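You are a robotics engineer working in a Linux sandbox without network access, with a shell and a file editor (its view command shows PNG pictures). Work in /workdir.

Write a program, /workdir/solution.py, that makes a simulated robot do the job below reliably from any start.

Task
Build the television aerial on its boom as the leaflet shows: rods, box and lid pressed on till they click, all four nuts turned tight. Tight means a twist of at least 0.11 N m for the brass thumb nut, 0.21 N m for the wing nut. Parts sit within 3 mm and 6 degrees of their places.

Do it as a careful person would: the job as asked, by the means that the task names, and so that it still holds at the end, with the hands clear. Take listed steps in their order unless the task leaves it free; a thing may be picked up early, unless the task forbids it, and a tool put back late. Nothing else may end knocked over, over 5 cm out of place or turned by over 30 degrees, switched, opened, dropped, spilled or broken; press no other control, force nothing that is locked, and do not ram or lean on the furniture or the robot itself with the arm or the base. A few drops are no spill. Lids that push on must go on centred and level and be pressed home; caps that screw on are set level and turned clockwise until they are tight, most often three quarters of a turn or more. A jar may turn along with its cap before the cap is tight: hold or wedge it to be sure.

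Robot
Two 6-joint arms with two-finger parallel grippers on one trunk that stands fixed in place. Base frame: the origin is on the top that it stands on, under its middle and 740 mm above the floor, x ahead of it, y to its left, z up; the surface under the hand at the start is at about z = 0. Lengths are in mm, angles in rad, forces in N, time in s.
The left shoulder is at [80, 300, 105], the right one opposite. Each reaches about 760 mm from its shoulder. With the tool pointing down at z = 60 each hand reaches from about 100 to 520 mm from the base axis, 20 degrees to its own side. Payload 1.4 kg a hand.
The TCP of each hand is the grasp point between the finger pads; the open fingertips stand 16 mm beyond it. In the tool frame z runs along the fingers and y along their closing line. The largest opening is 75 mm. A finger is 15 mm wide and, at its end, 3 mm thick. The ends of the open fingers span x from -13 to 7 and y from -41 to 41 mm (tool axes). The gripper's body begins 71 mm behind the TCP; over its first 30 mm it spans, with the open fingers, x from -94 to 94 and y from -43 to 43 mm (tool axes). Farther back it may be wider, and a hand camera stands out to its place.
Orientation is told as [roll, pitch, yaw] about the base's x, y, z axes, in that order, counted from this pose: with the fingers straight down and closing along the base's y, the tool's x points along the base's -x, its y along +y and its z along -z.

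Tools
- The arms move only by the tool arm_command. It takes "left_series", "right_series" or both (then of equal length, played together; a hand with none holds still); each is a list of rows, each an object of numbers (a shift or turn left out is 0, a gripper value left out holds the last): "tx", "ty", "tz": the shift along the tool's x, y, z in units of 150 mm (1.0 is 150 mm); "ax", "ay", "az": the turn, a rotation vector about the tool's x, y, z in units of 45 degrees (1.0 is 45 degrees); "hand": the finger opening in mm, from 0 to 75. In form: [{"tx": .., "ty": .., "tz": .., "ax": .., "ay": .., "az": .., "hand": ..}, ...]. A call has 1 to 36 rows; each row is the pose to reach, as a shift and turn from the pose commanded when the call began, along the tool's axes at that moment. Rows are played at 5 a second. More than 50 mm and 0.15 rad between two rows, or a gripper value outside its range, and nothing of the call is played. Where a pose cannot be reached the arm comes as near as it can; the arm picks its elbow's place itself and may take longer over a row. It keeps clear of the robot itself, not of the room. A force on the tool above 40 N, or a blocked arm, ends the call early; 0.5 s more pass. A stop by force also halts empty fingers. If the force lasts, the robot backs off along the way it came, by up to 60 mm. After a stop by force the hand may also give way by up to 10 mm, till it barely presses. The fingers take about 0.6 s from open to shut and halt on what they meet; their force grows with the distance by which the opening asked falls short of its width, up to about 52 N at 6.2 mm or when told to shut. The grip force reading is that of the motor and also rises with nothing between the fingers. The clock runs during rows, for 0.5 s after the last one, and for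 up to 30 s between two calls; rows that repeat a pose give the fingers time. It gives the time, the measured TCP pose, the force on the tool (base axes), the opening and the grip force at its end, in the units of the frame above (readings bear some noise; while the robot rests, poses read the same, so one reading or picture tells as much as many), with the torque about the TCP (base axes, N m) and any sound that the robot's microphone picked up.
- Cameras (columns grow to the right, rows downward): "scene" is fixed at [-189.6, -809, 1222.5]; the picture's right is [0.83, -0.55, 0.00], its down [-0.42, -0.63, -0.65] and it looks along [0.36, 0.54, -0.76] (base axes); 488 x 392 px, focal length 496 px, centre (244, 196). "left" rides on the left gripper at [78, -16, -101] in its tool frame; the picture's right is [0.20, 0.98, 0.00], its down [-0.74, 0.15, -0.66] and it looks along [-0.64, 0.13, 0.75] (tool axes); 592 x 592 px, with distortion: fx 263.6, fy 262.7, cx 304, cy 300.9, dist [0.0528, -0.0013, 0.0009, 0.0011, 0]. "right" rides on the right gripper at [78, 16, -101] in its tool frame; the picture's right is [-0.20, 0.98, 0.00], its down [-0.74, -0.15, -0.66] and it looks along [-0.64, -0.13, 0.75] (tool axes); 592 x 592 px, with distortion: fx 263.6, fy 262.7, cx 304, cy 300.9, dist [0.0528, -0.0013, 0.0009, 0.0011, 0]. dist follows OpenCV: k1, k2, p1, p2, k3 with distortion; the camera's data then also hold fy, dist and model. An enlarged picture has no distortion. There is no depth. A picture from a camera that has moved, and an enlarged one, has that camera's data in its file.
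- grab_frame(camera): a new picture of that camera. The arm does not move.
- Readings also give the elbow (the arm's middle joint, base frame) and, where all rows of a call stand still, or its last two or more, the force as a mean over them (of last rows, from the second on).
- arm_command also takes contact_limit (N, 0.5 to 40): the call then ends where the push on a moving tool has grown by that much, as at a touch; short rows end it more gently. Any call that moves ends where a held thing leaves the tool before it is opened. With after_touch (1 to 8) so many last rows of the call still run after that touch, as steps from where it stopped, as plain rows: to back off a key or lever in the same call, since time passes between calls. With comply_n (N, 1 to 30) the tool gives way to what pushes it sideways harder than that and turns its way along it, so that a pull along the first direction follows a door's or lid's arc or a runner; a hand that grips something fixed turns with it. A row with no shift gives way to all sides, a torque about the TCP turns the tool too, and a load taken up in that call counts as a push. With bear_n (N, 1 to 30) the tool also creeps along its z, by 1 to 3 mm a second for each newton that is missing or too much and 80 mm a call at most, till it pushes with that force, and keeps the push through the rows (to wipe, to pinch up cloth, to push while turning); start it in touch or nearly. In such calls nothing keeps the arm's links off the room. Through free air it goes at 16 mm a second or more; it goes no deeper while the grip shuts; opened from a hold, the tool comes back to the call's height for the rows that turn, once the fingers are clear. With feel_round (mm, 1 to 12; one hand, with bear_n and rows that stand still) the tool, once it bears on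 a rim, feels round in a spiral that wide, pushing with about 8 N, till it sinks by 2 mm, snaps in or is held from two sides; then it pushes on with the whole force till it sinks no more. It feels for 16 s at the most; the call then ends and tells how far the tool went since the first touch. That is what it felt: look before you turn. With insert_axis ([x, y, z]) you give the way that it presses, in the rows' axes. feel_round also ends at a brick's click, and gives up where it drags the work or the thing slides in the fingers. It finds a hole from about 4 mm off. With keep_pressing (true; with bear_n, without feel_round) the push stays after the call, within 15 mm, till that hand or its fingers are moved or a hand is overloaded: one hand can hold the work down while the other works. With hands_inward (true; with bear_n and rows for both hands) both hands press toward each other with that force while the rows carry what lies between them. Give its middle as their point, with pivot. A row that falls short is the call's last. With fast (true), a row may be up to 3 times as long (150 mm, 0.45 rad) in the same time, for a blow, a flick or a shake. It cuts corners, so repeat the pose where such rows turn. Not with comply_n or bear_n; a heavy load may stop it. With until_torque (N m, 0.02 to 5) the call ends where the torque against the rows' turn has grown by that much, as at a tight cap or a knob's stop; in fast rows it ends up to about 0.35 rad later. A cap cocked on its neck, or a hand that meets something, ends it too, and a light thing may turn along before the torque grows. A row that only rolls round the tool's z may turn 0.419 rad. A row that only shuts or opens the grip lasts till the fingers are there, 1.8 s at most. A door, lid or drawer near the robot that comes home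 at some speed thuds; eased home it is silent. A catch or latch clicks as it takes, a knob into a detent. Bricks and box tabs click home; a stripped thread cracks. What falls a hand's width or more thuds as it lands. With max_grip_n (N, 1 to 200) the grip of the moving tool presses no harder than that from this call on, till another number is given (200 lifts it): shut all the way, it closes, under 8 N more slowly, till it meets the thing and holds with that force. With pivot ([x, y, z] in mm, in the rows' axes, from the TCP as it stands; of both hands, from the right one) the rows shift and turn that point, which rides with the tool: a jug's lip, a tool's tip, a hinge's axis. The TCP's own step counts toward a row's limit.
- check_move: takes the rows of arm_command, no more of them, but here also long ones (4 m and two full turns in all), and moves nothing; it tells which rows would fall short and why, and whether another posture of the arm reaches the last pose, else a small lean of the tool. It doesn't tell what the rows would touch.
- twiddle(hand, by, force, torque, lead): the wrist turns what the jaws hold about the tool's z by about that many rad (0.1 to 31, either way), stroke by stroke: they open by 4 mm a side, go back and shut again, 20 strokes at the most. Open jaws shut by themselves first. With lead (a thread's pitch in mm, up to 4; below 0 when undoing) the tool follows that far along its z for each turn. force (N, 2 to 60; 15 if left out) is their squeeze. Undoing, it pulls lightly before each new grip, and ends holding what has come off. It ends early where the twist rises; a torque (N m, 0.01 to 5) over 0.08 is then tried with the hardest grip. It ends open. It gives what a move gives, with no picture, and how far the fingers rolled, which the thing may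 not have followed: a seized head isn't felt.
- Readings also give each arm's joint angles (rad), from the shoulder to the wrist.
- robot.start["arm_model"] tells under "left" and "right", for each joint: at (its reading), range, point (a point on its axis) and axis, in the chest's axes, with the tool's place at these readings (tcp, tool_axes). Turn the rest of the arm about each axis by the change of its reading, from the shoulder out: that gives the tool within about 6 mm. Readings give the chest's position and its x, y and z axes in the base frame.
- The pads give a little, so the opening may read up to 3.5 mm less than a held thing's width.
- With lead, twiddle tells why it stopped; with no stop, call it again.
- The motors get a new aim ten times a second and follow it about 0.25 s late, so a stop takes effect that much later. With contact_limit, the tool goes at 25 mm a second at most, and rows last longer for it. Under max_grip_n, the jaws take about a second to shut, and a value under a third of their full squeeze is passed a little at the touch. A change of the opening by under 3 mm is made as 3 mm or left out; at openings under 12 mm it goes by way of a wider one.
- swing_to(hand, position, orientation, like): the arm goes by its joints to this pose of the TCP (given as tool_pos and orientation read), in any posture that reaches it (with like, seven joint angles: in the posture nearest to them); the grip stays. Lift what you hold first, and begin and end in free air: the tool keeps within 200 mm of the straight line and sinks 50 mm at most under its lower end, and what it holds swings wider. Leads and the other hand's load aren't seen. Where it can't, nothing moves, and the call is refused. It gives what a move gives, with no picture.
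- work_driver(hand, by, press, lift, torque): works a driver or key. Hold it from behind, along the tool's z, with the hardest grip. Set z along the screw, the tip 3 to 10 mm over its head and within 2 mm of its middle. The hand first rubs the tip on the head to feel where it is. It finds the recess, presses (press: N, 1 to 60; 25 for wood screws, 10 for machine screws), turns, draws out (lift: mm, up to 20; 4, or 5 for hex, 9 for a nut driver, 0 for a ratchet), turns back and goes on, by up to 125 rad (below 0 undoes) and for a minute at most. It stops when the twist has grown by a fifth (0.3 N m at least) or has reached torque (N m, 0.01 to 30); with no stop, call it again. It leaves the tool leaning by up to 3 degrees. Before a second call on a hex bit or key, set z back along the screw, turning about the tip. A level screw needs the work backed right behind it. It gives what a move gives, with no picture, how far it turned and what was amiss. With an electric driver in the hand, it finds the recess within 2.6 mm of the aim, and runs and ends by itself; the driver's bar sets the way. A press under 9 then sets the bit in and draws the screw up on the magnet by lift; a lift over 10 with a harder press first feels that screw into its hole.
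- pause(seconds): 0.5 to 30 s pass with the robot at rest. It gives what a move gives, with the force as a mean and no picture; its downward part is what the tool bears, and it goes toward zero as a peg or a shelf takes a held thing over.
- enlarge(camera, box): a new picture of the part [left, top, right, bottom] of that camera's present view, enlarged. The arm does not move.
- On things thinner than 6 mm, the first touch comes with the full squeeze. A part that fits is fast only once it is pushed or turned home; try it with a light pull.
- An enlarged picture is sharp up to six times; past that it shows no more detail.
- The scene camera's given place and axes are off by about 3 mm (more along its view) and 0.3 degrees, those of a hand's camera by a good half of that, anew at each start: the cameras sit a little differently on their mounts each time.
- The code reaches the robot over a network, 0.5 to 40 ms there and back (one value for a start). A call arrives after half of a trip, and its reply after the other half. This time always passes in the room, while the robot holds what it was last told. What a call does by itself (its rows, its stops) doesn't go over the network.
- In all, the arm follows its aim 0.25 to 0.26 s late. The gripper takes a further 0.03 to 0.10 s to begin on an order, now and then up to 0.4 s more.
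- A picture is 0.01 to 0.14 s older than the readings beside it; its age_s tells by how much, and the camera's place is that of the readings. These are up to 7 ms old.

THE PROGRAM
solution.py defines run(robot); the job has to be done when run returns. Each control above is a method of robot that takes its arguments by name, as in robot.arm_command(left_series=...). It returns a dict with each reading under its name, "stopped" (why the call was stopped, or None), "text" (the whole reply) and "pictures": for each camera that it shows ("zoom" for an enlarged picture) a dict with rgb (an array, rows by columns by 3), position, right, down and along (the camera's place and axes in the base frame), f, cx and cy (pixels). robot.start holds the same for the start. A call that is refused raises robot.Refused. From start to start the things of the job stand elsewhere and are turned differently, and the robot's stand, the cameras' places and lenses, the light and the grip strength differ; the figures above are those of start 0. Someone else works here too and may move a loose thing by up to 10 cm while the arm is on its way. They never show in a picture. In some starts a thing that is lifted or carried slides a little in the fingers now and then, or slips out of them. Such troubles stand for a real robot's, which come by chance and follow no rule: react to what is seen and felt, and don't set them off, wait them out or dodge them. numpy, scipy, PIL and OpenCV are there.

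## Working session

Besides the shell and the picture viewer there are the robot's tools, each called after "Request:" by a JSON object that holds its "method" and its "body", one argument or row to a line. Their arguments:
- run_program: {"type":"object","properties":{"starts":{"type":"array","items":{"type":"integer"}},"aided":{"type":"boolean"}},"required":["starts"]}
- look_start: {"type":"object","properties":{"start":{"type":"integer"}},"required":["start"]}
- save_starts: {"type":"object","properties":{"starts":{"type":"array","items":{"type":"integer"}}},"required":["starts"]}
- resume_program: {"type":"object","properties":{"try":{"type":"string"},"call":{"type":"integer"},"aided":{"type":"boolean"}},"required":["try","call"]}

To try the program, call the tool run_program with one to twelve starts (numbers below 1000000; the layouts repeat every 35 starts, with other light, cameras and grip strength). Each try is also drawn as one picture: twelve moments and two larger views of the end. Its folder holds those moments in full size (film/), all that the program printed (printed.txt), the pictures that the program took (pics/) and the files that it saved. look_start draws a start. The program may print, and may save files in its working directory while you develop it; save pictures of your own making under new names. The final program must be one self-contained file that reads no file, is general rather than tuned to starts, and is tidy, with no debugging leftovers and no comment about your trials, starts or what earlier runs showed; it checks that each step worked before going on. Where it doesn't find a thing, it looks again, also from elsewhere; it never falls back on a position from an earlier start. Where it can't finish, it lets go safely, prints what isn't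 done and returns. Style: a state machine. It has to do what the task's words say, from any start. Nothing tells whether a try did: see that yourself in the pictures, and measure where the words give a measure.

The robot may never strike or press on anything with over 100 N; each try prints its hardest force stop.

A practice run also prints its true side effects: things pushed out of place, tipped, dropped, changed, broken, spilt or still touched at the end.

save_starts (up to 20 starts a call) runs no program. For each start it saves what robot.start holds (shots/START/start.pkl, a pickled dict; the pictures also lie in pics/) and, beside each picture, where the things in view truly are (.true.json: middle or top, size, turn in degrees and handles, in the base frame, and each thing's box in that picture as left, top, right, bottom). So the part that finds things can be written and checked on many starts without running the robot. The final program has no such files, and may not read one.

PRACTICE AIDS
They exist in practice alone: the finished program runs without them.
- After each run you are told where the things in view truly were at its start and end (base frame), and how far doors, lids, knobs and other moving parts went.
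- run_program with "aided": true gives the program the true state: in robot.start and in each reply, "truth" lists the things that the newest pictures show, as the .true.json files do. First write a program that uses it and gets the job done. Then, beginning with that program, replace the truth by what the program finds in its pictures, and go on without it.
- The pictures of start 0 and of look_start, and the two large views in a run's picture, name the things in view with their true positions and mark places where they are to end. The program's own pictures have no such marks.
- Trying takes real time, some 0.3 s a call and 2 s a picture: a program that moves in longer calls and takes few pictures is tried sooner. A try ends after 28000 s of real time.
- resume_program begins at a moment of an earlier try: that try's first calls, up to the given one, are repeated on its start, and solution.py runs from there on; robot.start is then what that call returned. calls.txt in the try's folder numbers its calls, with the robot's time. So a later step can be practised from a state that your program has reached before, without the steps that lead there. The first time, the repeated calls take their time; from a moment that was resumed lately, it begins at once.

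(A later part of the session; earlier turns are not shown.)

```bash
cd /workdir && cat src/j_hands.py src/z_job.py
```

```text
# ---------------------------------------------------------------------------
# Taking parts up, setting them down and dragging them
# ---------------------------------------------------------------------------

GRIP = 30.0                                  # N


class Load:
    """A part in a hand.  G is the tool's pose in the part's frame."""

    def __init__(self, cell, part, hold):
        self.cell, self.part, self.kind, self.arm, self.grasp = cell, part, part.kind, hold.arm, hold.grasp
        self.opening, self.G = hold.opening, inv(part.pose) @ hold.arm.pose
        self.origin, self.width = hold.arm.pose, hold.arm.opening + 1

    @property
    def points(self):
        return carry(inv(self.G), self.kind.skin)

    @property
    def gone(self):
        return self.arm.opening < min(2.0, self.width - 2)

    def hand(self):
        return gripper(round(self.arm.opening + 1)), self.arm.pose

    def moved(self, stopped):
        self.part.pose = self.arm.pose @ inv(self.G)
        if stopped or self.gone:
            raise Trouble(f"a move with the {self.kind.name} was stopped: {stopped or 'it is gone'}")

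    def move(self, T, **options):
        self.moved(self.arm.glide(T, **options))

    def lift(self, least=0.0):
        """Raise the part straight up, until it is above whatever is under it."""
        rise = max(least, 10 - self.cell.obstacles(self.arm).tight.clearance(self.points, self.arm.pose))
        if rise > 0:
            self.move(shift(0, 0, rise) @ self.arm.pose, step_mm=12)

    def carry_to(self, T):
        q, margin = self.arm.solve(T)
        if margin < 0:
            raise NoWay("a pose is out of reach")
        self.cell.travel(self.arm, q, self.points)
        self.moved(None)

    def squared(self):
        """G, with the gripped faces flat on the pads and midway between them."""
        own = min((inv(twin @ self.grasp.pose) @ self.G for twin in self.kind.twins), key=lambda M: norm(rotvec(M[:3, :3])))
        pinch = (0, 0, TIP - 4)
        M = pose(pinch) @ turn(unit(cross(Y, own[1, :3])), angle_between(Y, own[1, :3])) @ pose(np.negative(pinch))
        return self.G @ M @ shift(0, -(own @ M)[1, 3], 0)

    def examine(self, view, starts, slide_mm, turn_deg):
        """Find how the part sits in the hand.  Returns whether it shows there."""
        axes = self.arm.pose[:3, :3]
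        doubt = np.linalg.inv(trust((slide_mm, 0.6, slide_mm), (2, turn_deg, 2), axes))
        fits = []
        for G in starts:
            expected = self.arm.pose @ inv(G)
            about = lever(expected[:3, 3] - carry(self.arm.pose, (0, 0, TIP - 4)))
            fits.append(seek(self.kind.shape, expected, view, about @ doubt @ about.T, [self.hand()], 300))
        found = max(fits, key=lambda f: f.score)
        if found.score > 0.5:
            self.part.pose, self.G = found.pose, inv(found.pose) @ self.arm.pose
        return found.score > 0.5

    def check(self, *guesses):
        """Look how the part sits in the hand: it may have slid or swung there."""
        if self.examine(self.arm.look(self.close_up(), 1.3), [*guesses, self.G], 2.0, 5.0):
            return
        pinch = shift(0, 0, TIP - 4)
        swings = [self.squared() @ pinch @ turn(Y, angle * DEG) @ inv(pinch) for angle in (0, 15, -15, 32, -32, 55, -55)]
        if not self.examine(self.arm.look(self.close_up(), 1.7), swings, 4.0, 8.0):
            raise Trouble(f"the {self.kind.name} does not show in the hand")

    def close_up(self):
        """Points round what the camera needs to see of the part."""
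        points = self.points[np.linalg.norm(self.points - (0, 0, TIP), axis=1) < 55]
        return carry(self.arm.pose, points)


class Hands(Cell):
    def approach(self, part, hold):
        """Bring the hand near a part and look.  Returns whether the part still lies as it did."""
        arm, before = hold.arm, part.pose
        self.travel(arm, arm.solve(hold.tool @ shift(0, 0, -HOVER))[0], hand=hold.opening)
        view = arm.look()
        found = refind(part, view, self.blockers(arm), self.floor(part.core))
        if found.score > 0.55:
            hold.follow(part, found.pose)
        else:
            self.forget(part)
        self.notice(arm, view, without=part)
        distance, angle = apart(before, part.pose)
        return part in self.parts and distance < 8 and angle < 0.2 and arm.solve(hold.tool)[1] > -0.01

    def close_on(self, part, hold):
        """Go the last way to a part and shut the fingers on it.  Returns the load."""
        arm = hold.arm
        stopped = arm.glide(hold.tool @ shift(0, 0, -14), step_mm=20)
        near = carry(part.pose, part.kind.skin)
        view = arm.look(near[np.linalg.norm(near - hold.tool[:3, 3], axis=1) < 60], 1.35)
        about = lever(part.pose[:3, 3] - hold.tool[:3, 3])
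        found = seek(part.kind.shape, part.pose, view, about @ np.linalg.inv(trust(2, (0.6, 0.6, 2))) @ about.T, self.blockers(arm))
        if found.score > 0.6:
            hold.follow(part, found.pose)
        elif found.score < 0.3:
            raise Trouble(f"the {part.kind.name} is no longer under the hand")
        stopped = stopped or arm.glide(hold.tool, step_mm=5)
        arm.settle(hold.tool)
        if stopped or apart(arm.pose, hold.tool)[0] > 4.5:
            raise Trouble(f"the fingers met something at the {part.kind.name}")
        arm.grip(0, max_grip_n=GRIP)
        load = Load(self, part, hold)
        if not hold.grasp.width - 4 < load.width < 2 * span(part.kind, load.G, 3) + 3:
            raise Trouble(f"the fingers did not shut on the {part.kind.name}")
        part.held = True
        return load

    def bring_over(self, load, P):
        """Carry the load to above a place.  Returns whether the place is still free, and the part sits as it did."""
        arm, before = load.arm, load.G
        load.carry_to(shift(0, 0, 30) @ P @ load.G)
        load.check()
        self.notice(arm, arm.look())
        distance, angle = apart(before, load.G)
        return distance < 3 and angle < 0.1 and self.obstacles(arm).tight.clearance(load.kind.skin, P) > -0.5

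    def set_down(self, load, P):
        arm, T = load.arm, P @ load.G
        near = shift(0, 0, 5) @ T
        way = np.r_[line_between(arm.pose, near, 15), line_between(near, shift(0, 0, -1) @ T, 3)]
        load.moved(arm.follow(arm.solve(way)[0]))
        self.let_go(load, T @ shift(0, 0, -HOVER))
        load.part.pose = load.kind.settled(P)

    def put_back(self, load):
        """Lower the load where it was taken up until it touches, however it sits in the hand."""
        arm = load.arm
        if apart(arm.pose, load.origin)[0] > 45:
            load.carry_to(shift(0, 0, 35) @ load.origin)
        arm.glide(shift(0, 0, 1.5) @ load.origin, step_mm=4, contact_limit=14)
        load.part.pose = arm.pose @ inv(load.G)
        self.let_go(load, arm.pose @ shift(0, 0, -HOVER))

    def let_go(self, load, clear):
        load.arm.grip(max(load.opening, min(load.arm.opening + 8, 75)))
        load.part.held = False
        load.arm.glide(clear, step_mm=15)

    def back_off(self, arm):
        """Open the fingers a little and draw the hand out, along itself or upward."""
        if arm.hand == 0:
            arm.grip(min(arm.opening + 14, 75))
        for way in (-35 * arm.pose[:3, 2], 35 * Z, 20 * Z):
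            clear = pose(way) @ arm.pose
            if self.obstacles(arm).far_clearance(arm.q, arm.pose, arm.opening) < 20 and arm.solve(clear)[1] > 0:
                arm.glide(clear, step_mm=12)

    def drag(self, part, hold, way):
        end = pose(way) @ hold.tool
        for T in (shift(0, 0, 30) @ hold.tool, hold.tool, end, pose(35 * Z - 8 * unit(way)) @ end):
            if hold.arm.glide(T, step_mm=6):
                raise Trouble(f"the fingers met something as they dragged the {part.kind.name}")
        part.pose = pose(way) @ part.pose

    def find_boom_at(self, seat, view, boom, doubt, hidden_by, guide=None):
        """The boom's pose as it shows round a seat, or None.  It is told by all that is on it, or by one kind of part."""
        shape, others = self.assembly(seat.part)
        place = np.eye(4)
        if guide:
            others = [part for part in self.parts if part.mounted and part.kind is not guide]
            shape, place = guide.shape, next(inv(self.boom) @ part.pose for part in self.parts if part.mounted and part.kind is guide)
            hidden_by = hidden_by + [(BOOM, boom)]
        hidden_by = hidden_by + [(part.kind.shape, boom @ inv(self.boom) @ part.pose) for part in others]
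        about = lever((boom @ place - seat.pose(boom))[:3, 3])
        found = seek(shape, boom @ place, view, about @ np.linalg.inv(doubt) @ about.T, hidden_by)
        return found.pose @ inv(place) if found.score > 0.45 else None

    def find_at_seat(self, arm, seat, T):
        """Look for a part on its seat or on the way to it, where it was last known to have the pose T.

        Returns its pose in the seat's frame, or None."""
        kind, place = seat.kind, seat.pose(self.boom)
        view = arm.look(carry(place, slab((-55, 55), (-60, 60), 10)), 1.0)
        blockers = self.blockers(arm, seat.part)
        boom = self.find_boom_at(seat, view, self.boom, trust(2.5, 0.6), [blockers[0], (kind.shape, place)])
        place = place if boom is None else seat.pose(boom)
        yaw = math.atan2(*(inv(place) @ T)[1::-1, 0])
        yaws = (yaw + np.array([0, 30, -30, 60, -60, 90]) * DEG if kind is WING_NUT else [0.0])
        for heights, doubt in (((0,), trust(1.2, (2, 2, 6))), ((seat.stop + 3, seat.entry, seat.entry / 2), trust(3, 6))):
            fits = [seek(kind.shape, place @ shift(0, 0, height) @ turn(Z, a), view, np.linalg.inv(doubt), blockers, 250)
                    for height in heights for a in yaws]
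            found = max(fits, key=lambda f: f.score)
            if found.score > 0.55:
                return inv(place) @ found.pose
        return None


def refind(part, view, blockers, floor):
    """Fit a part that has been seen before, and may lie a little off from there."""
    starts = [part.pose] + [part.kind.dropped(T, view, floor) for T in slide(part.kind.shape, [part.pose], view, 8, blockers)]
    return max((fit_lying(part.kind, T, view, blockers, floor, 3.0, 300) for T in starts), key=lambda found: found.score)


# ---------------------------------------------------------------------------
# The job, as a state machine
# ---------------------------------------------------------------------------

class Job:
    """Each state is a method that returns the next state, or None at the end."""
    SETBACKS, MOVES, SEARCHES = 10, 24, 3    # allowed for one seat

    def __init__(self, robot):
        self.cell, self.seats = Hands(robot), seats()
        self.seat = self.part = self.planner = self.hold = self.load = self.fitter = self.way = None
        self.aside = False                   # the part is only to be moved out of the way
        self.at_seat = False                 # the part has been brought over its seat
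        self.setbacks = self.moves = self.searches = 0

    def run(self, state):
        while state:
            try:
                state = state()
            except Trouble as trouble:
                print(f"{state.__name__}: {trouble}")
                self.setbacks += 1
                state = self.after_trouble(state)

    def after_trouble(self, state):
        if state == self.finish:
            return self.report if self.setbacks > self.SETBACKS + 6 else self.finish
        if self.setbacks > self.SETBACKS:
            return self.finish
        if state in (self.approach, self.pick, self.drag):
            self.cell.failed_holds.append(self.hold.tool)
        return state if state in (self.set_up, self.calibrate, self.survey) else self.recover

    # Getting to know the room

    def set_up(self):
        cell = self.cell
        cell.park_both()
        cell.boom, share = find_boom(cell.robot)
        cell.leaflet, _ = scan_table(LEAFLET, scene_view(cell.robot), (520, 650), (-550, 550), 6)
        if share < 0.15:
            raise Trouble("the boom does not show")
        return self.calibrate

    def calibrate(self):
        self.cell.calibrate()
        return self.survey

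    def survey(self):
        cell = self.cell
        for place in cell.tiles():
            cell.scan(place)
        for part in cell.doubtful()[:8]:
            cell.look_again(part)
        cell.surveyed = True
        return self.choose

    def search(self):
        """Look for the part that is wanted next: at doubtful things first, then all over the table."""
        cell, kind = self.cell, self.seat.kind
        self.searches += 1
        alike = [part for part in cell.loose() if part.kind.colour == kind.colour and self.searches > 1]
        looks = [functools.partial(cell.look_again, part) for part in cell.doubtful() + alike]
        for look in looks + [functools.partial(cell.scan, place) for place in cell.tiles()]:
            look()
            if any(part.kind is kind for part in cell.loose()):
                return self.choose
        return self.search if self.searches < self.SEARCHES else self.finish

    def look_round(self):
        """Look for a part round the place where it was last known to be."""
        cell, part = self.cell, self.part
        cell.forget(part)
        for offset in ((0, 0, 0), (0, 0, 0), (90, 0, 0), (-90, 0, 0), (0, 100, 0), (0, -100, 0)):
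            if cell.missing(part.kind) > 0:
                cell.scan(part.core + offset, (260, 320, 400))
        return self.choose

    # Bringing a part to its seat

    def choose(self):
        cell = self.cell
        waiting = [seat for seat in self.seats if not seat.done]
        self.moves += 1
        if not waiting or self.moves > self.MOVES:
            return self.finish
        self.seat, self.at_seat = waiting[0], False
        if self.seat.part:
            return self.check_seat
        fitting = [part for part in cell.loose() if part.kind is self.seat.kind]
        if not fitting:
            return self.search
        fitting.sort(key=lambda part: (part is not self.part, part.score < 0.6, norm(part.core - self.seat.pose(cell.boom)[:3, 3])))
        in_the_way = cell.lying_at(self.seat) if self.moves < self.MOVES / 2 else []
        for part in in_the_way + fitting:
            seat = next((seat for seat in waiting if seat.kind is part.kind), None)
            if seat and self.plan(part, seat):
                self.aside = seat is not self.seat or any(other is not part for other in in_the_way)
                return self.approach
        self.part = fitting[0]
        return self.look_round

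    def plan(self, part, seat):
        """Find a hold that begins a chain to the seat, or else a way to drag the part.  Returns whether there is one."""
        self.part, self.planner = part, Planner(self.cell, part, seat)
        cost, self.hold = self.planner.first_hold()
        if cost > 5.5:
            hold, self.way = find_pull(self.cell, part)
            self.hold = hold or self.hold
        return self.hold is not None

    def approach(self):
        if self.cell.approach(self.part, self.hold):
            return self.pick if self.hold.grasp else self.drag
        return self.choose if self.part in self.cell.parts else self.look_round

    def drag(self):
        self.cell.drag(self.part, self.hold, self.way)
        return self.look_round

    def pick(self):
        self.load = load = self.cell.close_on(self.part, self.hold)
        load.lift(30)
        load.check(load.squared())
        self.fitter = Fitter(self.cell, load, self.seat)
        return self.fit if load.grasp.mounts and not self.aside and self.fitter.can_reach() else self.put_down

    def put_down(self):
        load = self.load
        for _ in range(3):
            place = self.planner.destination(load.arm, load.G, load.width, load.opening)
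            if place is not None and self.cell.bring_over(load, place):
                self.cell.set_down(load, place)
                self.load = None
                return self.choose
            self.planner = Planner(self.cell, self.part, self.planner.seat)
        self.cell.failed_holds.append(self.hold.tool)
        return self.put_back

    def put_back(self):
        self.cell.put_back(self.load)
        self.load = None
        return self.look_round

    def fit(self):
        self.at_seat = True
        self.fitter.hover()
        if not self.fitter.can_reach():
            raise Trouble(f"the {self.part.kind.name} has slid too far in the hand")
        self.fitter.enter()
        return {"rests": self.release, "clicks": self.press, "screws": self.screw}[self.seat.fixing]

    def press(self):
        self.seat.fixed = self.fitter.press()
        if not self.seat.fixed:
            raise Trouble(f"the {self.part.kind.name} has not clicked")
        return self.release

    def release(self):
        load, self.load = self.load, None
        self.seat.part, load.part.mounted = load.part, True
        self.cell.let_go(load, shift(0, 0, 45) @ load.arm.pose)
        return self.check_seat

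    def screw(self):
        """Turn tight the nut that is in the hand, or the one that has been left on its stud."""
        seat, load, self.load = self.seat, self.load, None
        seat.part, self.part.held, self.part.mounted = self.part, False, True
        winder = Winder(self.cell, self.fitter.arm, seat)
        if load is None:
            winder.come_down()
        winder.run_down()
        seat.fixed, seat.part.pose = True, winder.nut
        winder.arm.grip(winder.opening)
        winder.arm.glide(shift(0, 0, 45) @ winder.arm.pose, step_mm=15)
        return self.check_seat

    def check_seat(self):
        """See how the part lies on its seat, now that it has been let go."""
        cell, seat, part = self.cell, self.seat, self.part
        place = seat.pose(cell.boom)
        found = cell.find_at_seat(cell.active, seat, part.pose) if seat.part and cell.active else None
        for _ in range(2):
            if found is None:
                found = cell.find_at_seat(cell.face(place[:3, 3], (190, 240, 300)), seat, part.pose)
        off = carry(np.eye(4) if found is None else found, seat.key) - seat.key
        on_line = found is not None and norm(off[:2]) < 3 and found[2, 2] > math.cos(8 * DEG)
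        if seat.fixed or on_line and seat.fixing == "rests" and off[2] < 3:
            part.pose = place @ level(found) @ shift(*-level(found)[:3, 3]) if on_line and seat.fixing == "screws" else place
            return self.tick_off
        if found is not None:
            part.pose = place @ found
        if on_line and seat.fixing == "screws" and off[2] < seat.entry - 2:
            return self.screw
        seat.part, part.mounted = None, False
        return self.look_round if found is None else self.choose

    def tick_off(self):
        self.seat.part, self.part.mounted, self.seat.done = self.part, True, True
        self.setbacks = self.moves = self.searches = 0
        if all(seat.done for seat in self.seats if seat.kind is self.part.kind):
            for part in self.cell.loose():
                if part.kind is self.part.kind:
                    part.kind, part.pose, part.score = UNKNOWN, shift(*part.core[:2], 0), 0.0
        return self.choose

    # Setbacks, and the end

    def recover(self):
        """Get the hand into free air, and find out where the part has got to."""
        load, arm = self.load, self.cell.active
        if load and load.part.held:
            arm.grip(0)
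            load.part.pose = arm.pose @ inv(load.G)
            if not load.gone:
                return self.recover_load
            load.part.held = False
        self.load = None
        if arm:
            self.cell.back_off(arm)
        if self.part is None or self.seat.done:
            return self.choose
        near_seat = norm((self.part.core - self.seat.pose(self.cell.boom)[:3, 3])[:2]) < 45
        return self.check_seat if self.at_seat and near_seat or self.seat.part else self.look_round

    def recover_load(self):
        load = self.load
        if "snap" in load.arm.heard and self.at_seat:
            self.seat.fixed = True
            return self.release
        load.lift()
        try:
            load.check()
        except Trouble:
            return self.put_back
        self.at_seat = False
        return self.put_down if self.setbacks < self.SETBACKS - 2 else self.put_back

    def finish(self):
        cell, load, self.load = self.cell, self.load, None
        if load and load.part.held and not load.gone:
            load.lift()
            cell.put_back(load)
        if cell.active:
            cell.back_off(cell.active)
            cell.park()
        return self.report

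    def report(self):
        waiting = [seat.kind.name for seat in self.seats if not seat.done]
        print("Not done: " + ", ".join(waiting) if waiting else "The aerial is built.")


def run(robot):
    job = Job(robot)
    job.run(job.set_up)
```

```bash
cd /workdir && cat src/k_mount.py src/l_screw.py
```

```text
# ---------------------------------------------------------------------------
# Bringing a held part onto its seat
# ---------------------------------------------------------------------------

FIRST_ROLL = -1.75                           # rad: the wrist's roll when it begins to turn a nut


class Search:
    """How likely the way in lies at each offset from where the pictures show it."""
    GRID = np.stack(np.mgrid[-3:3.1:0.25, -3:3.1:0.25], -1).reshape(-1, 2)
    CATCH = 0.9                              # mm by which a part may miss, and still go in

    def __init__(self):
        self.odds = (1 + (self.GRID ** 2).sum(1) / 2) ** -2.5

    def catches(self, across, axes=(1, 1)):
        return 0.85 / (1 + (np.linalg.norm((self.GRID - across) * axes, axis=-1) / self.CATCH) ** 6)

    def best(self):
        return self.GRID[np.argmax(self.catches(self.GRID[:, None]) @ self.odds)]

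    def missed(self, across, axes=(1, 1)):
        self.odds = self.odds * (1 - self.catches(across, axes))


class Fitter:
    """Is guided by pictures that show both the part and what it goes on.  boom is the boom's pose as this arm meets it."""

    def __init__(self, cell, load, seat):
        self.cell, self.load, self.arm, self.seat, self.boom = cell, load, load.arm, seat, cell.boom
        self.twin, self.arm.heard = np.eye(4), ""

    def can_reach(self):
        """Choose which way round the part goes on.  Returns whether the hand can take it there, held as it is."""
        seat, twins = self.seat, self.load.kind.twins
        if seat.fixing == "screws":
            twins = [turn(Z, yaw * DEG) for yaw in range(0, 360, 5)]
        lowest = 0.0 if seat.fixing == "clicks" else 2.5
        tools = np.array([seat.pose(self.cell.boom) @ shift(0, 0, lowest) @ twin @ self.load.G for twin in twins])
        costs = access_cost(self.cell.obstacles(self.arm), tools, self.load.opening, seat.entry + 5, 20)
        if seat.fixing == "screws":
            costs += 5 * np.abs(self.arm.roll(self.arm.solve(tools)[0]) - FIRST_ROLL)
        self.twin = twins[np.argmin(costs)]
        return np.isfinite(costs.min())

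    def tool_at(self, height):
        """The tool's pose with the part so high above its seat."""
        return self.seat.pose(self.boom) @ shift(0, 0, height) @ self.twin @ self.load.G

    def offset(self):
        """The nudge of the part's key point from its place, along the boom's axes."""
        key = shift(*self.seat.key)
        return gap(key, inv(self.seat.pose(self.boom)) @ self.arm.pose @ inv(self.load.G) @ inv(self.twin) @ key)

    @property
    def height(self):
        return self.offset()[2]

    def slopes(self):
        """How the offset changes with each joint."""
        key = carry(self.load.part.pose @ inv(self.twin), self.seat.key)
        return np.kron(np.eye(2), self.boom[:3, :3].T) @ lever(key - self.arm.pose[:3, 3]) @ self.arm.jacobian(self.arm.q)

    def find_boom(self, view, doubt, guide=None):
        hidden_by = [(self.load.kind.shape, self.load.part.pose), self.load.hand()]
        found = self.cell.find_boom_at(self.seat, view, self.boom, doubt, hidden_by, guide)
        self.boom = self.boom if found is None else found
        return found is not None

    def look_close(self, doubt_mm=1.2):
        seat = np.clip(self.load.kind.skin, (-42, -42, -15), (42, 42, 0))
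        if self.load.kind in (BASE, REFLECTOR, ROD):
            seat = np.r_[seat, [(0, -50, 0), (0, 42, 0)]]
        view = self.arm.look(np.r_[self.load.close_up(), carry(self.seat.pose(self.boom), seat)], 1.1)
        if not self.load.examine(view, [self.load.G], 0.6, 1.0):
            self.load.check()
        on_base = self.load.kind in (DIPOLE, BOARD, THUMB_NUT)
        if doubt_mm > 2 or not on_base:
            self.find_boom(view, trust((doubt_mm, doubt_mm, 0.1), 0.1))
        if on_base:
            self.find_boom(view, trust((1.0, 1.0, 0.1), 0.1), BASE)

    def hover(self):
        """Carry the part to above its seat, and look at both."""
        points = carry(self.seat.pose(self.boom), self.load.kind.skin)
        self.load.carry_to(self.tool_at(max(self.seat.entry + 14, 8 - self.cell.obstacles(self.arm).loose.above(points).min())))
        self.load.check()
        if not any(self.find_boom(self.arm.look(), trust(mm, 0.6)) for mm in (2.0, 5.0)):
            raise Trouble("the boom does not show under the hand")

    def steer(self, across, height):
        """Move the key point by the fewest joints: the wrist's for the side, the shoulder's for the height."""
        off, J = self.offset(), self.slopes()
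        miss = np.r_[np.subtract(across, off[:2]), height - off[2], -off[5]]
        miss[2:] *= np.abs(miss[2:]) > (1.2, 0.009 if self.seat.fixing != "screws" else np.inf)
        joints = [3, 4] + [1] * bool(miss[2]) + [5] * bool(miss[3])
        rows = [0, 1] + [2] * bool(miss[2]) + [5] * bool(miss[3])
        steps = np.zeros(6)
        steps[joints] = np.linalg.solve(J[np.ix_(rows, joints)], miss[np.minimum(rows, 3)])
        self.load.moved(self.arm.inch(steps))
        return np.abs(steps).max() > JUMP / 2

    def shoulder_step(self, height):
        """The shoulder alone raises or lowers the part nearly on its line."""
        return np.eye(6)[1] * (height - self.height) / self.slopes()[2, 1]

    def line_up(self, across):
        """Hold the part just above its entry, so that it will come down this far beside the middle."""
        entry = self.seat.entry
        for doubt_mm in (2.5, 1.2, 1.2, 1.2, 1.2):
            self.look_close(doubt_mm)
            off, drift = self.offset(), self.slopes()[:2, 1] / self.slopes()[2, 1]
            if norm(off[3:5]) > 0.06:
                self.load.move(self.tool_at(entry + 3.5), step_mm=4, step_rad=0.03)
                continue
            close = norm(off[:2] - (off[2] - entry) * drift - across) < 0.45 and off[2] > entry
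            if close and (abs(off[5]) < 0.015 or self.seat.fixing == "screws") or not self.steer(across + 2.5 * drift, entry + 2.5):
                return

    def enter(self):
        """Get the part onto its studs or into its hole, and down to its stop.

        A picture tells depth worst.  Where the part lands on the entry's rim, its height is known from that touch."""
        entry, stop, lifted, search = self.seat.entry, self.seat.stop, 0.0, Search()
        self.load.move(self.tool_at(entry + 3), step_mm=4, step_rad=0.03)
        for _ in range(14):
            self.line_up(search.best())
            self.load.moved(self.arm.follow(self.arm.q + np.outer((0.5, 1), self.shoulder_step(entry - 5.5))))
            self.look_close()
            if self.height > entry - 2.8 and "snap" not in self.arm.heard:
                lift = np.clip(lifted + self.height + 0.4 - entry, -2, 2) - lifted
                sight = carry(self.arm.pose, self.arm.mount[:3, 3]) - self.seat.pose(self.boom)[:3, 3] - entry * Z
                self.boom, lifted = pose(sight * lift / sight[2]) @ self.boom, lifted + lift
                search.missed(self.offset()[:2])
                self.load.moved(self.arm.inch(self.shoulder_step(entry + 2.5)))
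                continue
            self.load.move(self.tool_at(stop - 2), step_mm=3)
            self.look_close()
            if self.height < stop + 2.8 or "snap" in self.arm.heard:
                return
            search.missed(self.offset()[:2], (0, 1) if self.seat.fixing == "clicks" else (1, 1))
            self.load.move(self.tool_at(entry + 3), step_mm=3)
        raise Trouble(f"the {self.load.kind.name} does not go on")

    def press(self):
        """Returns whether the part has clicked home."""
        return "snap" in self.arm.heard or self.arm.press(self.tool_at(self.height))


# ---------------------------------------------------------------------------
# Turning a nut tight
# ---------------------------------------------------------------------------

@dataclass
class Thread:
    pitch: float            # mm
    tight: float            # N m, as the task asks
    behind: float           # rad by which the pads lag the nut, so that their squeeze helps to turn it


THREADS = {WING_NUT: Thread(1.0, 0.21, 0.13), THUMB_NUT: Thread(0.7, 0.11, 0.0)}


class Winder:
    """Turns a nut that is on its stud, stroke by stroke.  nut is its pose as this arm meets it."""

    def __init__(self, cell, arm, seat):
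        self.cell, self.arm, self.seat, self.kind, self.thread = cell, arm, seat, seat.kind, THREADS[seat.kind]
        self.grasp = next(grasp for grasp in GRASPS[seat.kind] if grasp.mounts)
        self.opening = self.grasp.width + 11
        self.nut = self.upright(seat.part.pose)
        self.G = inv(self.nut) @ arm.pose
        self.wanted = 1.35 * self.thread.tight + STIFFNESS[5] * np.clip(arm.friction[5], 0.007, 0.016)   # as read

    @staticmethod
    def upright(T):
        return shift(0, 0, T[2, 3]) @ level(T)

    def twist(self):
        return self.arm.reply[self.arm.side + "_torque"][2]

    def turned(self, angle):
        return self.nut @ shift(0, 0, -self.thread.pitch * angle / (2 * math.pi)) @ turn(Z, -angle)

    def room(self):
        """The turns, from here to the end of the wrist's roll."""
        turns = np.arange(0.13, 4.4, 0.13)
        q, margin = self.arm.solve(np.array([self.turned(a) @ self.G for a in turns]))
        return turns[np.cumprod((margin > 0.0) & (self.arm.roll(q) < -FIRST_ROLL + 0.2)) > 0]

    def wind(self, turns, **options):
        """Turn the nut clockwise, bearing on it lightly.  Returns why the robot stopped early, or None."""
        path = self.arm.solve(np.array([self.turned(a) @ self.G for a in turns]))[0]
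        stopped = self.arm.follow(path, push=-2.5 * Z, **options)
        short = (gap(self.turned(turns[-1]) @ self.G, self.arm.pose)[5] + 0.3) % (2 * math.pi) - 0.3
        self.nut = self.turned(turns[-1] - short)
        return stopped

    def regrip(self, force, behind):
        """Let go of the nut, turn the hand back as far as it goes, and take hold again."""
        arm, G = self.arm, turn(Z, behind) @ self.grasp.pose
        arm.grip(self.opening)
        now = gap(self.nut @ G, arm.pose)[5]
        backs = np.arange(-0.5, 0.75, 1 / len(self.kind.twins)) * 2 * math.pi
        rolls = arm.roll(arm.q) - 0.92 * (backs - now)
        q, margin = arm.solve(np.array([self.nut @ turn(Z, back) @ G for back in backs]))
        back = backs[(margin > 0) & (arm.roll(q) > FIRST_ROLL - 0.2) & (np.abs(arm.roll(q) - rolls) < 1)].max()
        turns = np.linspace(now, back, 3 + int(abs(back - now) / 0.13))[1:]
        rises = np.minimum(4, 8 * np.minimum(np.abs(turns - now), np.abs(back - turns)))
        path = [self.nut @ shift(0, 0, rise) @ turn(Z, a) @ G for a, rise in zip(turns, rises)]
        stopped = arm.follow(arm.solve(np.array(path))[0])
        self.nut = self.nut @ turn(Z, back)
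        self.look()
        arm.settle(self.nut @ G, 2.2)
        arm.grip(0, max_grip_n=force)
        self.G = inv(self.nut) @ arm.pose
        if stopped or abs(arm.opening - self.grasp.width + 1) > 3:
            raise Trouble(f"the fingers did not shut on the {self.kind.name}")

    def come_down(self):
        """Bring the open hand from free air round a nut that has been let go, and take hold."""
        arm = self.arm
        twin = max(self.kind.twins, key=lambda twin: arm.solve(self.nut @ twin @ self.grasp.pose)[1])
        self.nut = self.nut @ twin
        self.cell.travel(arm, arm.solve(shift(0, 0, 30) @ self.nut @ self.grasp.pose)[0], hand=self.opening)
        self.look()
        if arm.glide(self.nut @ self.grasp.pose, step_mm=6):
            raise Trouble(f"the fingers met something at the {self.kind.name}")
        self.regrip(GRIP, 0.0)

    def look(self):
        view = self.arm.look(carry(self.nut, self.kind.skin), 1.6)
        doubt = np.linalg.inv(trust((1.5, 1.5, 1.0), (0.7, 0.7, 6 if self.kind is WING_NUT else 0.1)))
        found = seek(self.kind.shape, self.nut, view, doubt, self.cell.blockers(self.arm, self.seat.part))
        if found.score > 0.5:
            self.nut = self.upright(found.pose)

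    def tighten(self):
        """Turn by small steps with the hardest grip.  Returns the greatest twist that has been read."""
        self.regrip(200, self.thread.behind)
        twists = [0.0, 0.0]
        for angle in np.arange(0.06, min(self.room()[-1], 1.6), 0.06):
            q = self.arm.solve(self.turned(angle) @ self.G)[0]
            if self.arm.send([q + self.arm.strain(q, -2.5 * Z) - self.arm.droop] * 2):
                break
            twists.append(self.twist())
            means = np.convolve(twists, np.ones(3) / 3, "valid")
            if means[-1] > self.wanted or means[-1] < 0.7 * means.max() > 0.7 * self.thread.tight:
                break
        self.nut = self.turned(-gap(self.nut @ self.G, self.arm.pose)[5])
        self.arm.send([self.arm.motors - self.arm.droop])
        return np.convolve(twists + [0], np.ones(3) / 3, "valid").max()

    def run_down(self):
        for _ in range(40):
            turns = self.room()
            stopped = len(turns) and self.wind(turns, until_torque=0.5 * self.thread.tight)
            if (stopped or self.twist() > 0.7 * self.thread.tight) and self.tighten() > self.wanted - 0.03:
                return
            self.regrip(GRIP, self.thread.behind / 2)
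        raise Trouble(f"the {self.kind.name} does not get tight")
```

```bash
cd /workdir && cat dev/env.py dev/dbg.py dev/mr.py dev/tr.sh dev/l.sh dev/build.py; ls; ls runs 2>/dev/null | tail -15
```

```text
import sys,pickle,glob,time,json,os
sys.path.insert(0,'/workdir/dev')
for _f in sorted(glob.glob('/workdir/src/[a-y]_*.py')): exec(compile(open(_f).read(),_f,'exec'))
from vw import sheet
np.set_printoptions(precision=2,suppress=True,linewidth=160)
def draw(view,items,blockers=(),k=1,count=500,crop=None):
    im=cv2.resize(view.rgb,None,fx=k,fy=k,interpolation=cv2.INTER_CUBIC) if k!=1 else view.rgb.copy()
    cols=[(0,255,0),(255,0,255),(0,255,255),(255,0,0),(0,0,255)]
    for j,(shape,T) in enumerate(items):
        line=outline(shape,T,view,blockers,count)
        if len(line.points)==0: continue
        for u in (trace(line,T,view)[0]+.5)*k-.5: cv2.circle(im,(int(u[0]*16),int(u[1]*16)),14,cols[j%5],-1,cv2.LINE_AA,4)
    return im
def rectify(view,T,xs,ys,z,res):
    x,y=np.meshgrid(np.arange(*xs,res),np.arange(*ys,res))
    uv=view.project(carry(T,np.stack([x,y,x*0+z],-1)))
    return cv2.remap(view.rgb,uv.astype(np.float32),None,cv2.INTER_CUBIC)
def unpack(d):
    v=View.__new__(View);v.__dict__.update(d)
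    w=View(dict(rgb=d['rgb'],f=1,cx=0,cy=0,right=X,down=Y,along=Z,position=Z));v.colour=w.colour;return v
def lastrun(k=-1): return sorted(glob.glob('/workdir/runs/*'))[k]
def survey(r):
    l=pickle.load(open(f'/workdir/runs/{r}/log.pkl','rb'));l['v']=[unpack(v[4]) for v in l['views']];return l
SURVEYS=['014_start1','015_start5','016_start0','016_start3','016_start8','016_start14']
NAMES={'short aerial rod':ROD,'long reflector rod':REFLECTOR,'mast clamp block':BLOCK,'mast clamp strap':STRAP,'wing nut':WING_NUT,'brass thumb nut':THUMB_NUT,'junction box base':BASE,'folded dipole':DIPOLE,'matching board':BOARD,'junction box lid':LID}
def drawfit(view,shape,T,blockers=(),size=390,count=250,pad=8):
    line=outline(shape,T,view,blockers,count);uv,n,sc=trace(line,T,view);w=np.hypot(.3*sc,.7);off,cl=edge_offsets(view,uv,n,w)
    lo,hi=uv.min(0)-pad,uv.max(0)+pad;c=(lo+hi)/2;k=size/(hi-lo).max()
    M=np.array([[k,0,size/2-k*c[0]],[0,k,size/2-k*c[1]]]);im=cv2.warpAffine(view.rgb,M,(size,size),flags=cv2.INTER_CUBIC)
    for u,g in zip(uv*k+M[:,2],cl*(np.abs(off)<1.2*w)): cv2.circle(im,(int(u[0]*16),int(u[1]*16)),18,(0,255,0) if g>.5 else (255,0,0),-1,cv2.LINE_AA,4)
    return im
def gather(kind,S=None,runs=None,border=90,thr=.45):
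    obs=[];S=S or kind.shape
    for r in runs or SURVEYS:
        l=survey(r)
        for t in l['truth'].values():
            if NAMES.get(t['name']) is not kind: continue
            c=np.array(t['centre'])+[l['boom'][0,3]-330,0,0]
            for (side,q,P,m,_),v in zip(l['views'],l['v']):
                if not v.inside(v.project(c[None]),border).all() or gripper(75).hides(carry(inv(P),c[None]),carry(inv(P),v.pose[:3,3]),15)[0]: continue
                rest=kind.rests[1] if t['tilt']>45 else kind.rests[0];best=None
                for y in (0,90,180,-90):
                    T=shift(c[0],c[1],0)@turn(Z,(t['yaw']+y)*DEG)@rest
                    for T0 in slide(S,[T],v,12):
                        T0=kind.dropped(T0,v,0)
                        f=fit(S,T0,[v],trust((8,8,1.2),(.5,.5,10)),(),np.geomspace(2.5,.3,6),count=200)
                        if best is None or f.score>best.score: best=f;E=T0
                if best and best.score>thr: obs.append(dict(views=[v],T=best.pose,E=E,prior=trust((8,8,1.2),(.5,.5,10)),score=best.score))
    return obs
def offline(ck):
    exec(open('/workdir/dev/dbg.py').read().split('def listing')[0].replace('def print','def _p'),globals())
    class R: start={};Refused=Exception
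    return restore(R(),glob.glob('/workdir/runs/'+ck+'*')[0],Hands)[0]
def tilt(T): return round(math.degrees(math.acos(np.clip(T[2,2],-1,1))))

@functools.lru_cache(None)
def _pics(run):
    d=glob.glob('/workdir/runs/%s*'%run)[0]
    calls=[int(l.split()[0]) for l in open(d+'/calls.txt') if 'enlarge' in l or 'grab_frame' in l]
    files=sorted(glob.glob(d+'/pics/*.png'),key=lambda f:int(os.path.basename(f).split('_')[0]))
    return dict(zip(calls[::-1],files[::-1]))
def pic(run,n):
    f=_pics(run).get(n)
    if not f: return None
    d=json.load(open(f[:-3]+'json'));d['rgb']=cv2.imread(f)[...,::-1];return View(d)
def ckbefore(run,n):
    fs=sorted(glob.glob('/workdir/runs/%s/ck*'%run));f=[x for x in fs if int(os.path.basename(x)[2:6])<=n] or fs[:1]
    return f[-1][len('/workdir/runs/'):]
def calview(cell,run,n,side=None):
    """picture of call n with the calibrated pose; sets the arm's state"""
    v=pic(run,n);f=_pics(run)[n];name=os.path.basename(f).split('_')[1][:-4]
    if side is None: side=name if name!='zoom' else None
    arms=[a for a in cell.arms if side in(None,a.side)]
    if len(arms)>1 and cell.active: arms=[cell.active]
    arm=arms[0];st=cell.robot.start;keep=arm.errors;arm.errors=np.zeros(13)
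    q0=np.array(st[arm.side+'_joint angles'])[[0,1,3,4,5,6]];given=inv(arm.chain(q0)[0])@View(st['pictures'][arm.side]).pose
    q=arm.solve(v.pose@inv(given))[0];arm.errors=keep;arm.q=q;arm.pose=arm.pose_at(q);v.pose=arm.pose@arm.mount
    return v,arm
# ---- dev harness
import pickle,time,os,sys,traceback
_f=None;_t0=time.time();NCALL=[0];CLOCK=[0];PICN=[0];TRUTH={}
_print=print
def print(*a):
    global _f
    _f=_f or open('dbg.txt','w');_f.write('[%d %.0fs r%.0f c%.0f] '%(NCALL[0],CLOCK[0],time.time()-_t0,time.process_time())+' '.join(map(str,a))+'\n');_f.flush()
np.set_printoptions(precision=2,suppress=True,linewidth=200)
class Spy:
    def __init__(s,robot): s.r=robot;s.start=robot.start;s.Refused=robot.Refused
    def __getattr__(s,n):
        f=getattr(s.r,n)
        def g(**k):
            NCALL[0]+=1
            r=f(**k);CLOCK[0]=r.get('clock',CLOCK[0])
            TRUTH['now']=r.get('truth') or TRUTH.get('now')
            extra={a:b for a,b in r.items() if a not in s.start and a not in('truth','pictures','text','stopped','taken') and not any(w in a for w in('mean','allow a turn','times; it'))}
            if r.get('stopped') or extra: print('   !',n,r.get('stopped'),extra)
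            return r
        return g
def mm(d): return np.r_[d[:3],d[3:]/DEG].round(2)
def snap(name,view,items,blockers=()):
    im=view.rgb.copy()
    for j,(shape,T) in enumerate(items):
        line=outline(shape,T,view,blockers,260)
        if len(line.points)<2: continue
        uv,n,sc=trace(line,T,view);w=np.hypot(.25*sc,.7);off,cl=edge_offsets(view,uv,n,w)
        for u,g in zip(uv,cl*(np.abs(off)<1.2*w)): cv2.circle(im,(int(u[0]*16),int(u[1]*16)),20,((0,255,0),(0,255,255))[j%2] if g>.5 else (255,0,0),-1,cv2.LINE_AA,4)
    PICN[0]+=1;cv2.imwrite('d%04d_%03d_%s.jpg'%(NCALL[0],PICN[0],name.replace(' ','_')),im[...,::-1])
ARMF='mount friction droop slack motors q pose opening force aim aim_known hand errors'.split()
def save(cell,name,**extra):
    d=dict(n=NCALL[0],arms=[{k:getattr(a,k) for k in ARMF} for a in cell.arms],boom=cell.boom,leaflet=cell.leaflet,active=cell.arms.index(cell.active) if cell.active else None,
      parts=[dict(vars(p),kind=p.kind.name) for p in cell.parts],extra=extra,looks=cell.looks,failed=cell.failed_holds)
    pickle.dump(d,open('ck%04d_%s.pkl'%(NCALL[0],name.replace(' ','_')),'wb'))
    if not os.path.exists('start.pkl'): pickle.dump({k:v for k,v in cell.robot.start.items()},open('start.pkl','wb'))
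def restore(robot,path,make):
    d=pickle.load(open(path,'rb'));now=robot.start;robot.start=pickle.load(open(os.path.dirname(path)+'/start.pkl','rb'));NCALL[0]=d['n']
    cell=make(robot)
    for a,s in zip(cell.arms,d['arms']): a.__dict__.update(s)
    cell.looks=d.get('looks',[]);cell.failed_holds=d.get('failed',[]);cell.surveyed=True;cell.boom,cell.leaflet=d['boom'],d['leaflet'];cell.active=None if d['active'] is None else cell.arms[d['active']]
    K={k.name:k for k in KINDS+(UNKNOWN,)};cell.parts=[Part(**dict(p,kind=K[p['kind']])) for p in d['parts']]
    return cell,d['extra']
def listing(cell):
    for p in sorted(cell.parts,key=lambda p:p.kind.name): print('    ',p.kind.name,p.core.round(1),'tilt %.0f score %.2f'%(math.degrees(math.acos(np.clip(p.pose[2,2],-1,1))),p.score),'M'*p.mounted)
def _wrap(cls,name,after):
    f=getattr(cls,name)
    def g(self,*a,**k):
        r=f(self,*a,**k);after(self,r,*a,**k);return r
    setattr(cls,name,g)
_seek=seek;LAST=[]
def seek(*a,**k):
    r=_seek(*a,**k);LAST.append((a[0],r,a[2],a[4] if len(a)>4 else ()));del LAST[:-4];return r
HELD=[0,0]
def _ex(self,ok,view,starts,*a):
    own=min((inv(t@self.grasp.pose)@self.G for t in self.kind.twins),key=lambda M:norm(rotvec(M[:3,:3])))
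    HELD[:]=[round(LAST[-1][1].score,2),mm(gap(np.eye(4),own)).round(1)]
    if len(starts)>1 or not ok: print('  held',self.kind.name,ok,[round(l[1].score,2) for l in LAST[-len(starts):]],'G',HELD[1],'gap',self.arm.opening)
    if len(starts)>1 or not ok: snap('held_'+self.kind.name,view,[(self.kind.shape,self.part.pose)],[self.hand()])
_wrap(Load,'examine',_ex)
def _fg(self,ok,view,*a):
    print('  look',*HELD,'guide',round(LAST[-1][1].score,2),mm(gap(self.seat.pose(self.cell.boom),self.seat.pose(self.boom)))[:3].round(1),'off',mm(self.offset()).round(1),tr(self.cell,self.load.part))
    l=LAST[-1];snap('guide_'+self.load.kind.name,view,[(l[0],l[1].pose),(self.load.kind.shape,self.load.part.pose)],[self.load.hand()])
_wrap(Fitter,'find_boom',_fg)
_refind=refind
def refind(part,view,blockers,floor):
    r=_refind(part,view,blockers,floor);print('  refind',part.kind.name,round(r.score,2),'moved',mm(gap(part.pose,r.pose)),'vs rest',mm(gap(part.kind.settled(r.pose,floor),r.pose))[2:5]);snap('hover_'+part.kind.name,view,[(part.kind.shape,r.pose)],blockers);return r
def state(arm,*a):
    print(*a,'p',arm.pose[:3,3].round(1),'F',arm.force,'aim-m',((arm.aim-arm.motors)*1e3).round(),'gap',arm.opening)
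def true(cell,part):
    c=part.core-[cell.boom[0,3]-330,0,0];ts=[t for t in TRUTH.get('now') or [] if t['name'].split()[-1]==part.kind.name.split()[-1] or part.kind.name in t['name']]
    return {k:v for k,v in min(ts,key=lambda t:norm(np.subtract(t['centre'],c))).items() if k not in('name','box','size')} if ts else None
def tr(cell,part):
    t=true(cell,part);return '' if not t else 'T%s %d %d'%([int(x) for x in t['centre']],t['yaw'],t['tilt'])
_hf=Hold.follow
def _hold_follow(self,part,P):
    print('  hold.follow',mm(gap(part.pose,P)),'floor',carry(P,part.kind.shape.points)[:,2].min().round(1),'score',round(LAST[-1][1].score,2) if LAST else '');_hf(self,part,P)
Hold.follow=_hold_follow
_st=Arm.settle
def _settle(self,T,*a):
    b=mm(gap(T,self.pose));n=NCALL[0];_st(self,T,*a);print('  settled',b[:3],'->',mm(gap(T,self.pose)),'calls',NCALL[0]-n,'F',self.force)
Arm.settle=_settle
def quiet():
    global snap
    snap=lambda *a,**k:0
def _wind(self,r,turns,**k): print('  wind %.2f'%turns[-1],r,'z %.1f'%self.nut[2,3],'roll %.2f'%self.arm.roll(self.arm.q),'M',self.twist(),'F',self.arm.force)
_wrap(Winder,'wind',_wind)
def _regrip(self,r,*a): print('  regrip',a,round(LAST[-1][1].score,2),mm(gap(self.grasp.pose,self.G)),'z %.1f'%self.nut[2,3],'gap',self.arm.opening,true(self.cell,self.seat.part))
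_wrap(Winder,'regrip',_regrip)
_tw=Winder.tighten
def _tighten(self):
    T=[];f=self.twist;self.twist=lambda:(T.append(f()),T[-1])[1]
    r=_tw(self);del self.twist;print('  tighten %.2f'%r,T);return r
Winder.tighten=_tighten
def _press(self,r,T): state(self,'  pressed',r,self.heard)
_wrap(Arm,'press',_press)

def _missed(self,r,across,axes=(1,1)): print('  MISS',np.round(across,1),axes)
_wrap(Search,'missed',_missed)
def _fas(self,r,arm,seat,T):
    print('  at_seat',None if r is None else mm(gap(np.eye(4),r)).round(1),[round(l[1].score,2) for l in LAST]);l=LAST[-1];snap('seat_'+seat.kind.name,l[2],[(seat.kind.shape,l[1].pose)],l[3])
_wrap(Hands,'find_at_seat',_fas)
def _fh(self,r): print('  chain',self.kind.name,self.part.core.round(),'tilt %d'%math.degrees(math.acos(np.clip(self.part.pose[2,2],-1,1))),'cost %.2f'%r[0],*((r[1].arm.side,'w',r[1].grasp.width,'z',r[1].tool[:3,2].round(2),'M'*r[1].grasp.mounts) if r[1] else ()))
_wrap(Planner,'first_hold',_fh)
def _de(self,P,*a): print('  dest',None if P is None else (P[:3,3].round().tolist(),round(math.degrees(math.acos(np.clip(P[2,2],-1,1))))))
_wrap(Planner,'destination',_de)
_no=Cell.notice
def _notice(self,arm,view,without=None):
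    before=list(self.parts);_no(self,arm,view,without)
    new=[p for p in self.parts if p not in before];gone=[p for p in before if p not in self.parts]
    if new or gone:
        if self.surveyed: print('  notice',*['+%s%s %.2f'%(p.kind.name,p.core.round().astype(int),p.score) for p in new],*['-%s%s'%(p.kind.name,p.core.round().astype(int)) for p in gone])
        snap('notice',view,[(p.kind.shape,p.pose) for p in new+gone])
Cell.notice=_notice
def _state(name):
    f=getattr(Job,name)
    def g(self):
        c=self.cell
        if name in('choose','fit','search','look_round','recover'):
            l=self.load;ix=lambda p:c.parts.index(p) if p in c.parts else None
            save(c,name+'_'+(self.part.kind.name if self.part else ''),state=name,seats=[(ix(s.part),s.fixed,s.done) for s in self.seats],seat=self.seats.index(self.seat) if self.seat else None,
                 part=ix(self.part),lost=self.part and (self.part.kind.name,self.part.pose),at_seat=self.at_seat,load=l and dict(G=l.G,grasp=GRASPS[l.kind].index(l.grasp),opening=l.opening,width=l.width,origin=l.origin))
        print('>',name,self.part.kind.name if self.part else '')
        r=f(self)
        if name=='survey': listing(c)
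        if name=='set_up': print('boom',c.boom[:3,3],'leaflet',c.leaflet[:3,3])
        if name=='calibrate': print('boom',c.boom[:3,3])
        if name in('tick_off','put_down'): print('  true',tr(c,self.part))
        return r
    g.__name__=name;setattr(Job,name,g)
if 'Job' in globals():
    for _n in 'set_up calibrate survey search look_round choose approach drag pick put_down put_back fit press release screw check_seat tick_off recover recover_load finish report'.split(): _state(_n)
def resume(robot):
    cell,e=restore(robot,CK,Hands);job=Job(robot);job.cell=cell;S=job.seats;K={k.name:k for k in KINDS+(UNKNOWN,)}
    if 'seats' not in e:
        for s in S[:sum(p.mounted for p in cell.parts)]: s.done=True
        return job,job.choose
    for s,(i,f,d) in zip(S,e['seats']): s.part,s.fixed,s.done=None if i is None else cell.parts[i],f,d
    job.seat=None if e['seat'] is None else S[e['seat']];job.at_seat=e['at_seat']
    job.part=cell.parts[e['part']] if e['part'] is not None else e['lost'] and Part(K[e['lost'][0]],e['lost'][1])
    if e['load']:
        l=e['load'];job.hold=Hold(cell.active,GRASPS[job.part.kind][l['grasp']],l['origin'],l['opening'],0);job.load=Load(cell,job.part,job.hold)
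        job.load.G,job.load.width,job.load.origin=l['G'],l['width'],l['origin'];job.planner=Planner(cell,job.part,job.seat);job.fitter=Fitter(cell,job.load,job.seat);job.fitter.can_reach()
    return job,getattr(job,e['state'])
def run(robot):
    robot=Spy(robot)
    try:
        if CK: job,state=resume(robot)
        else: job=Job(robot);state=job.set_up
        job.run(state)
    except Exception:
        print(traceback.format_exc());raise
    _print('done',sum(s.done for s in job.seats),'of 19; cpu %.0f'%time.process_time())
#!/bin/bash
# tr.sh run : troubles only
for d in /workdir/runs/$1*; do echo "== $(basename $d) $(tail -1 $d/dbg.txt | cut -c1-50) MISS $(grep -c MISS $d/dbg.txt) picks $(grep -c '> pick' $d/dbg.txt)"; sed 's/^\[\([0-9]*\) [^]]*\]/\1/; s/  */ /g' $d/dbg.txt | grep -E '^[0-9]+ [a-z_]+: |thud|crack|Traceback' | sed 's/; the commanded.*//; s/stopped in row [0-9]* ([a-z]* hand)://; s/the fingers/fingers/; s/ the / /g; s/; nothing moved//' | cut -c1-100 | uniq -f1 -c | sed 's/^ *1 //; s/^ *\([0-9]*\) \([0-9]* [a-z]\)/x\1 \2/' | head -${2:-24} | tr '\n' '|'; echo; done
#!/bin/bash
# l.sh run [from to] : compact log
sed 's/^\[\([0-9]*\) [^]]*\]/\1/; s/  */ /g; s/; the commanded pose is now the measured one//g; s/{.stopped in row.*//; s/\[ /[/g; s/ \]/]/g; s/\. / /g; s/\.\]/]/g' /workdir/runs/$1/dbg.txt | awk -v a=${2:-0} -v b=${3:-99999} '$1>=a && $1<=b' | cut -c1-${W:-170}
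import glob,sys
main=sys.argv[1] if len(sys.argv)>1 else None
parts=[open(f).read() for f in sorted(glob.glob('/workdir/src/[a-z]_*.py')) if not(main and '/z_' in f and 'NOZ' in open(main).read())]
if main:
    parts.append(open('/workdir/dev/dbg.py').read())
    parts.append('CK=%r\n'%(glob.glob('/workdir/runs/'+sys.argv[2]+'*')[0] if len(sys.argv)>2 else None))
    if len(sys.argv)>2: print(parts[-1])
    parts.append(open(main).read())
src=''.join(parts).rstrip()+'\n';compile(src,'solution.py','exec')
open('/workdir/solution.py','w').write(src)
dev
pics
runs
shots
solution.py
src
src_bak1
start0
summary.py
v
032_start0
033_start0
034_start0
035_start1
035_start14
035_start16
035_start17
035_start19
035_start2
035_start3
035_start4
035_start5
035_start7
035_start8
035_start9
```

```bash
cd /workdir && grep -h "out of reach, approached" runs/035*/dbg.txt | sed 's/^\[[^]]*\]//' | sed 's/[0-9]\+\(\.[0-9]*\)\?/N/g' | cut -c1-330 | sort | uniq -c | sort -rn | head -12; grep -c "out of reach, approached" runs/035*/dbg.txt; grep -h "out of reach, approached" runs/035_start19/dbg.txt | head -3 | cut -c1-600
```

```text
     55     ! arm_command None {'right hand out of reach, approached as far as the arm can': "row N (row N: the arm would meet the robot's body; short by N mm and N rad)"}
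     11     ! arm_command None {'right hand out of reach, approached as far as the arm can': 'row N (row N: joint N at its end (N is at the shoulder); short by N mm and N rad)'}
      4     ! arm_command None {'left hand out of reach, approached as far as the arm can': "row N (row N: the arm would meet the robot's body; short by N mm and N rad)"}
runs/035_start1/dbg.txt:30
runs/035_start14/dbg.txt:4
runs/035_start16/dbg.txt:0
runs/035_start17/dbg.txt:0
runs/035_start19/dbg.txt:1
runs/035_start2/dbg.txt:0
runs/035_start3/dbg.txt:0
runs/035_start4/dbg.txt:0
runs/035_start5/dbg.txt:28
runs/035_start7/dbg.txt:0
runs/035_start8/dbg.txt:7
runs/035_start9/dbg.txt:0
[1655 2703s r3496 c149]    ! arm_command None {'right hand out of reach, approached as far as the arm can': "row 22 (row 22: the arm would meet the robot's body; short by 11.0 mm and 0.07 rad)"}
```

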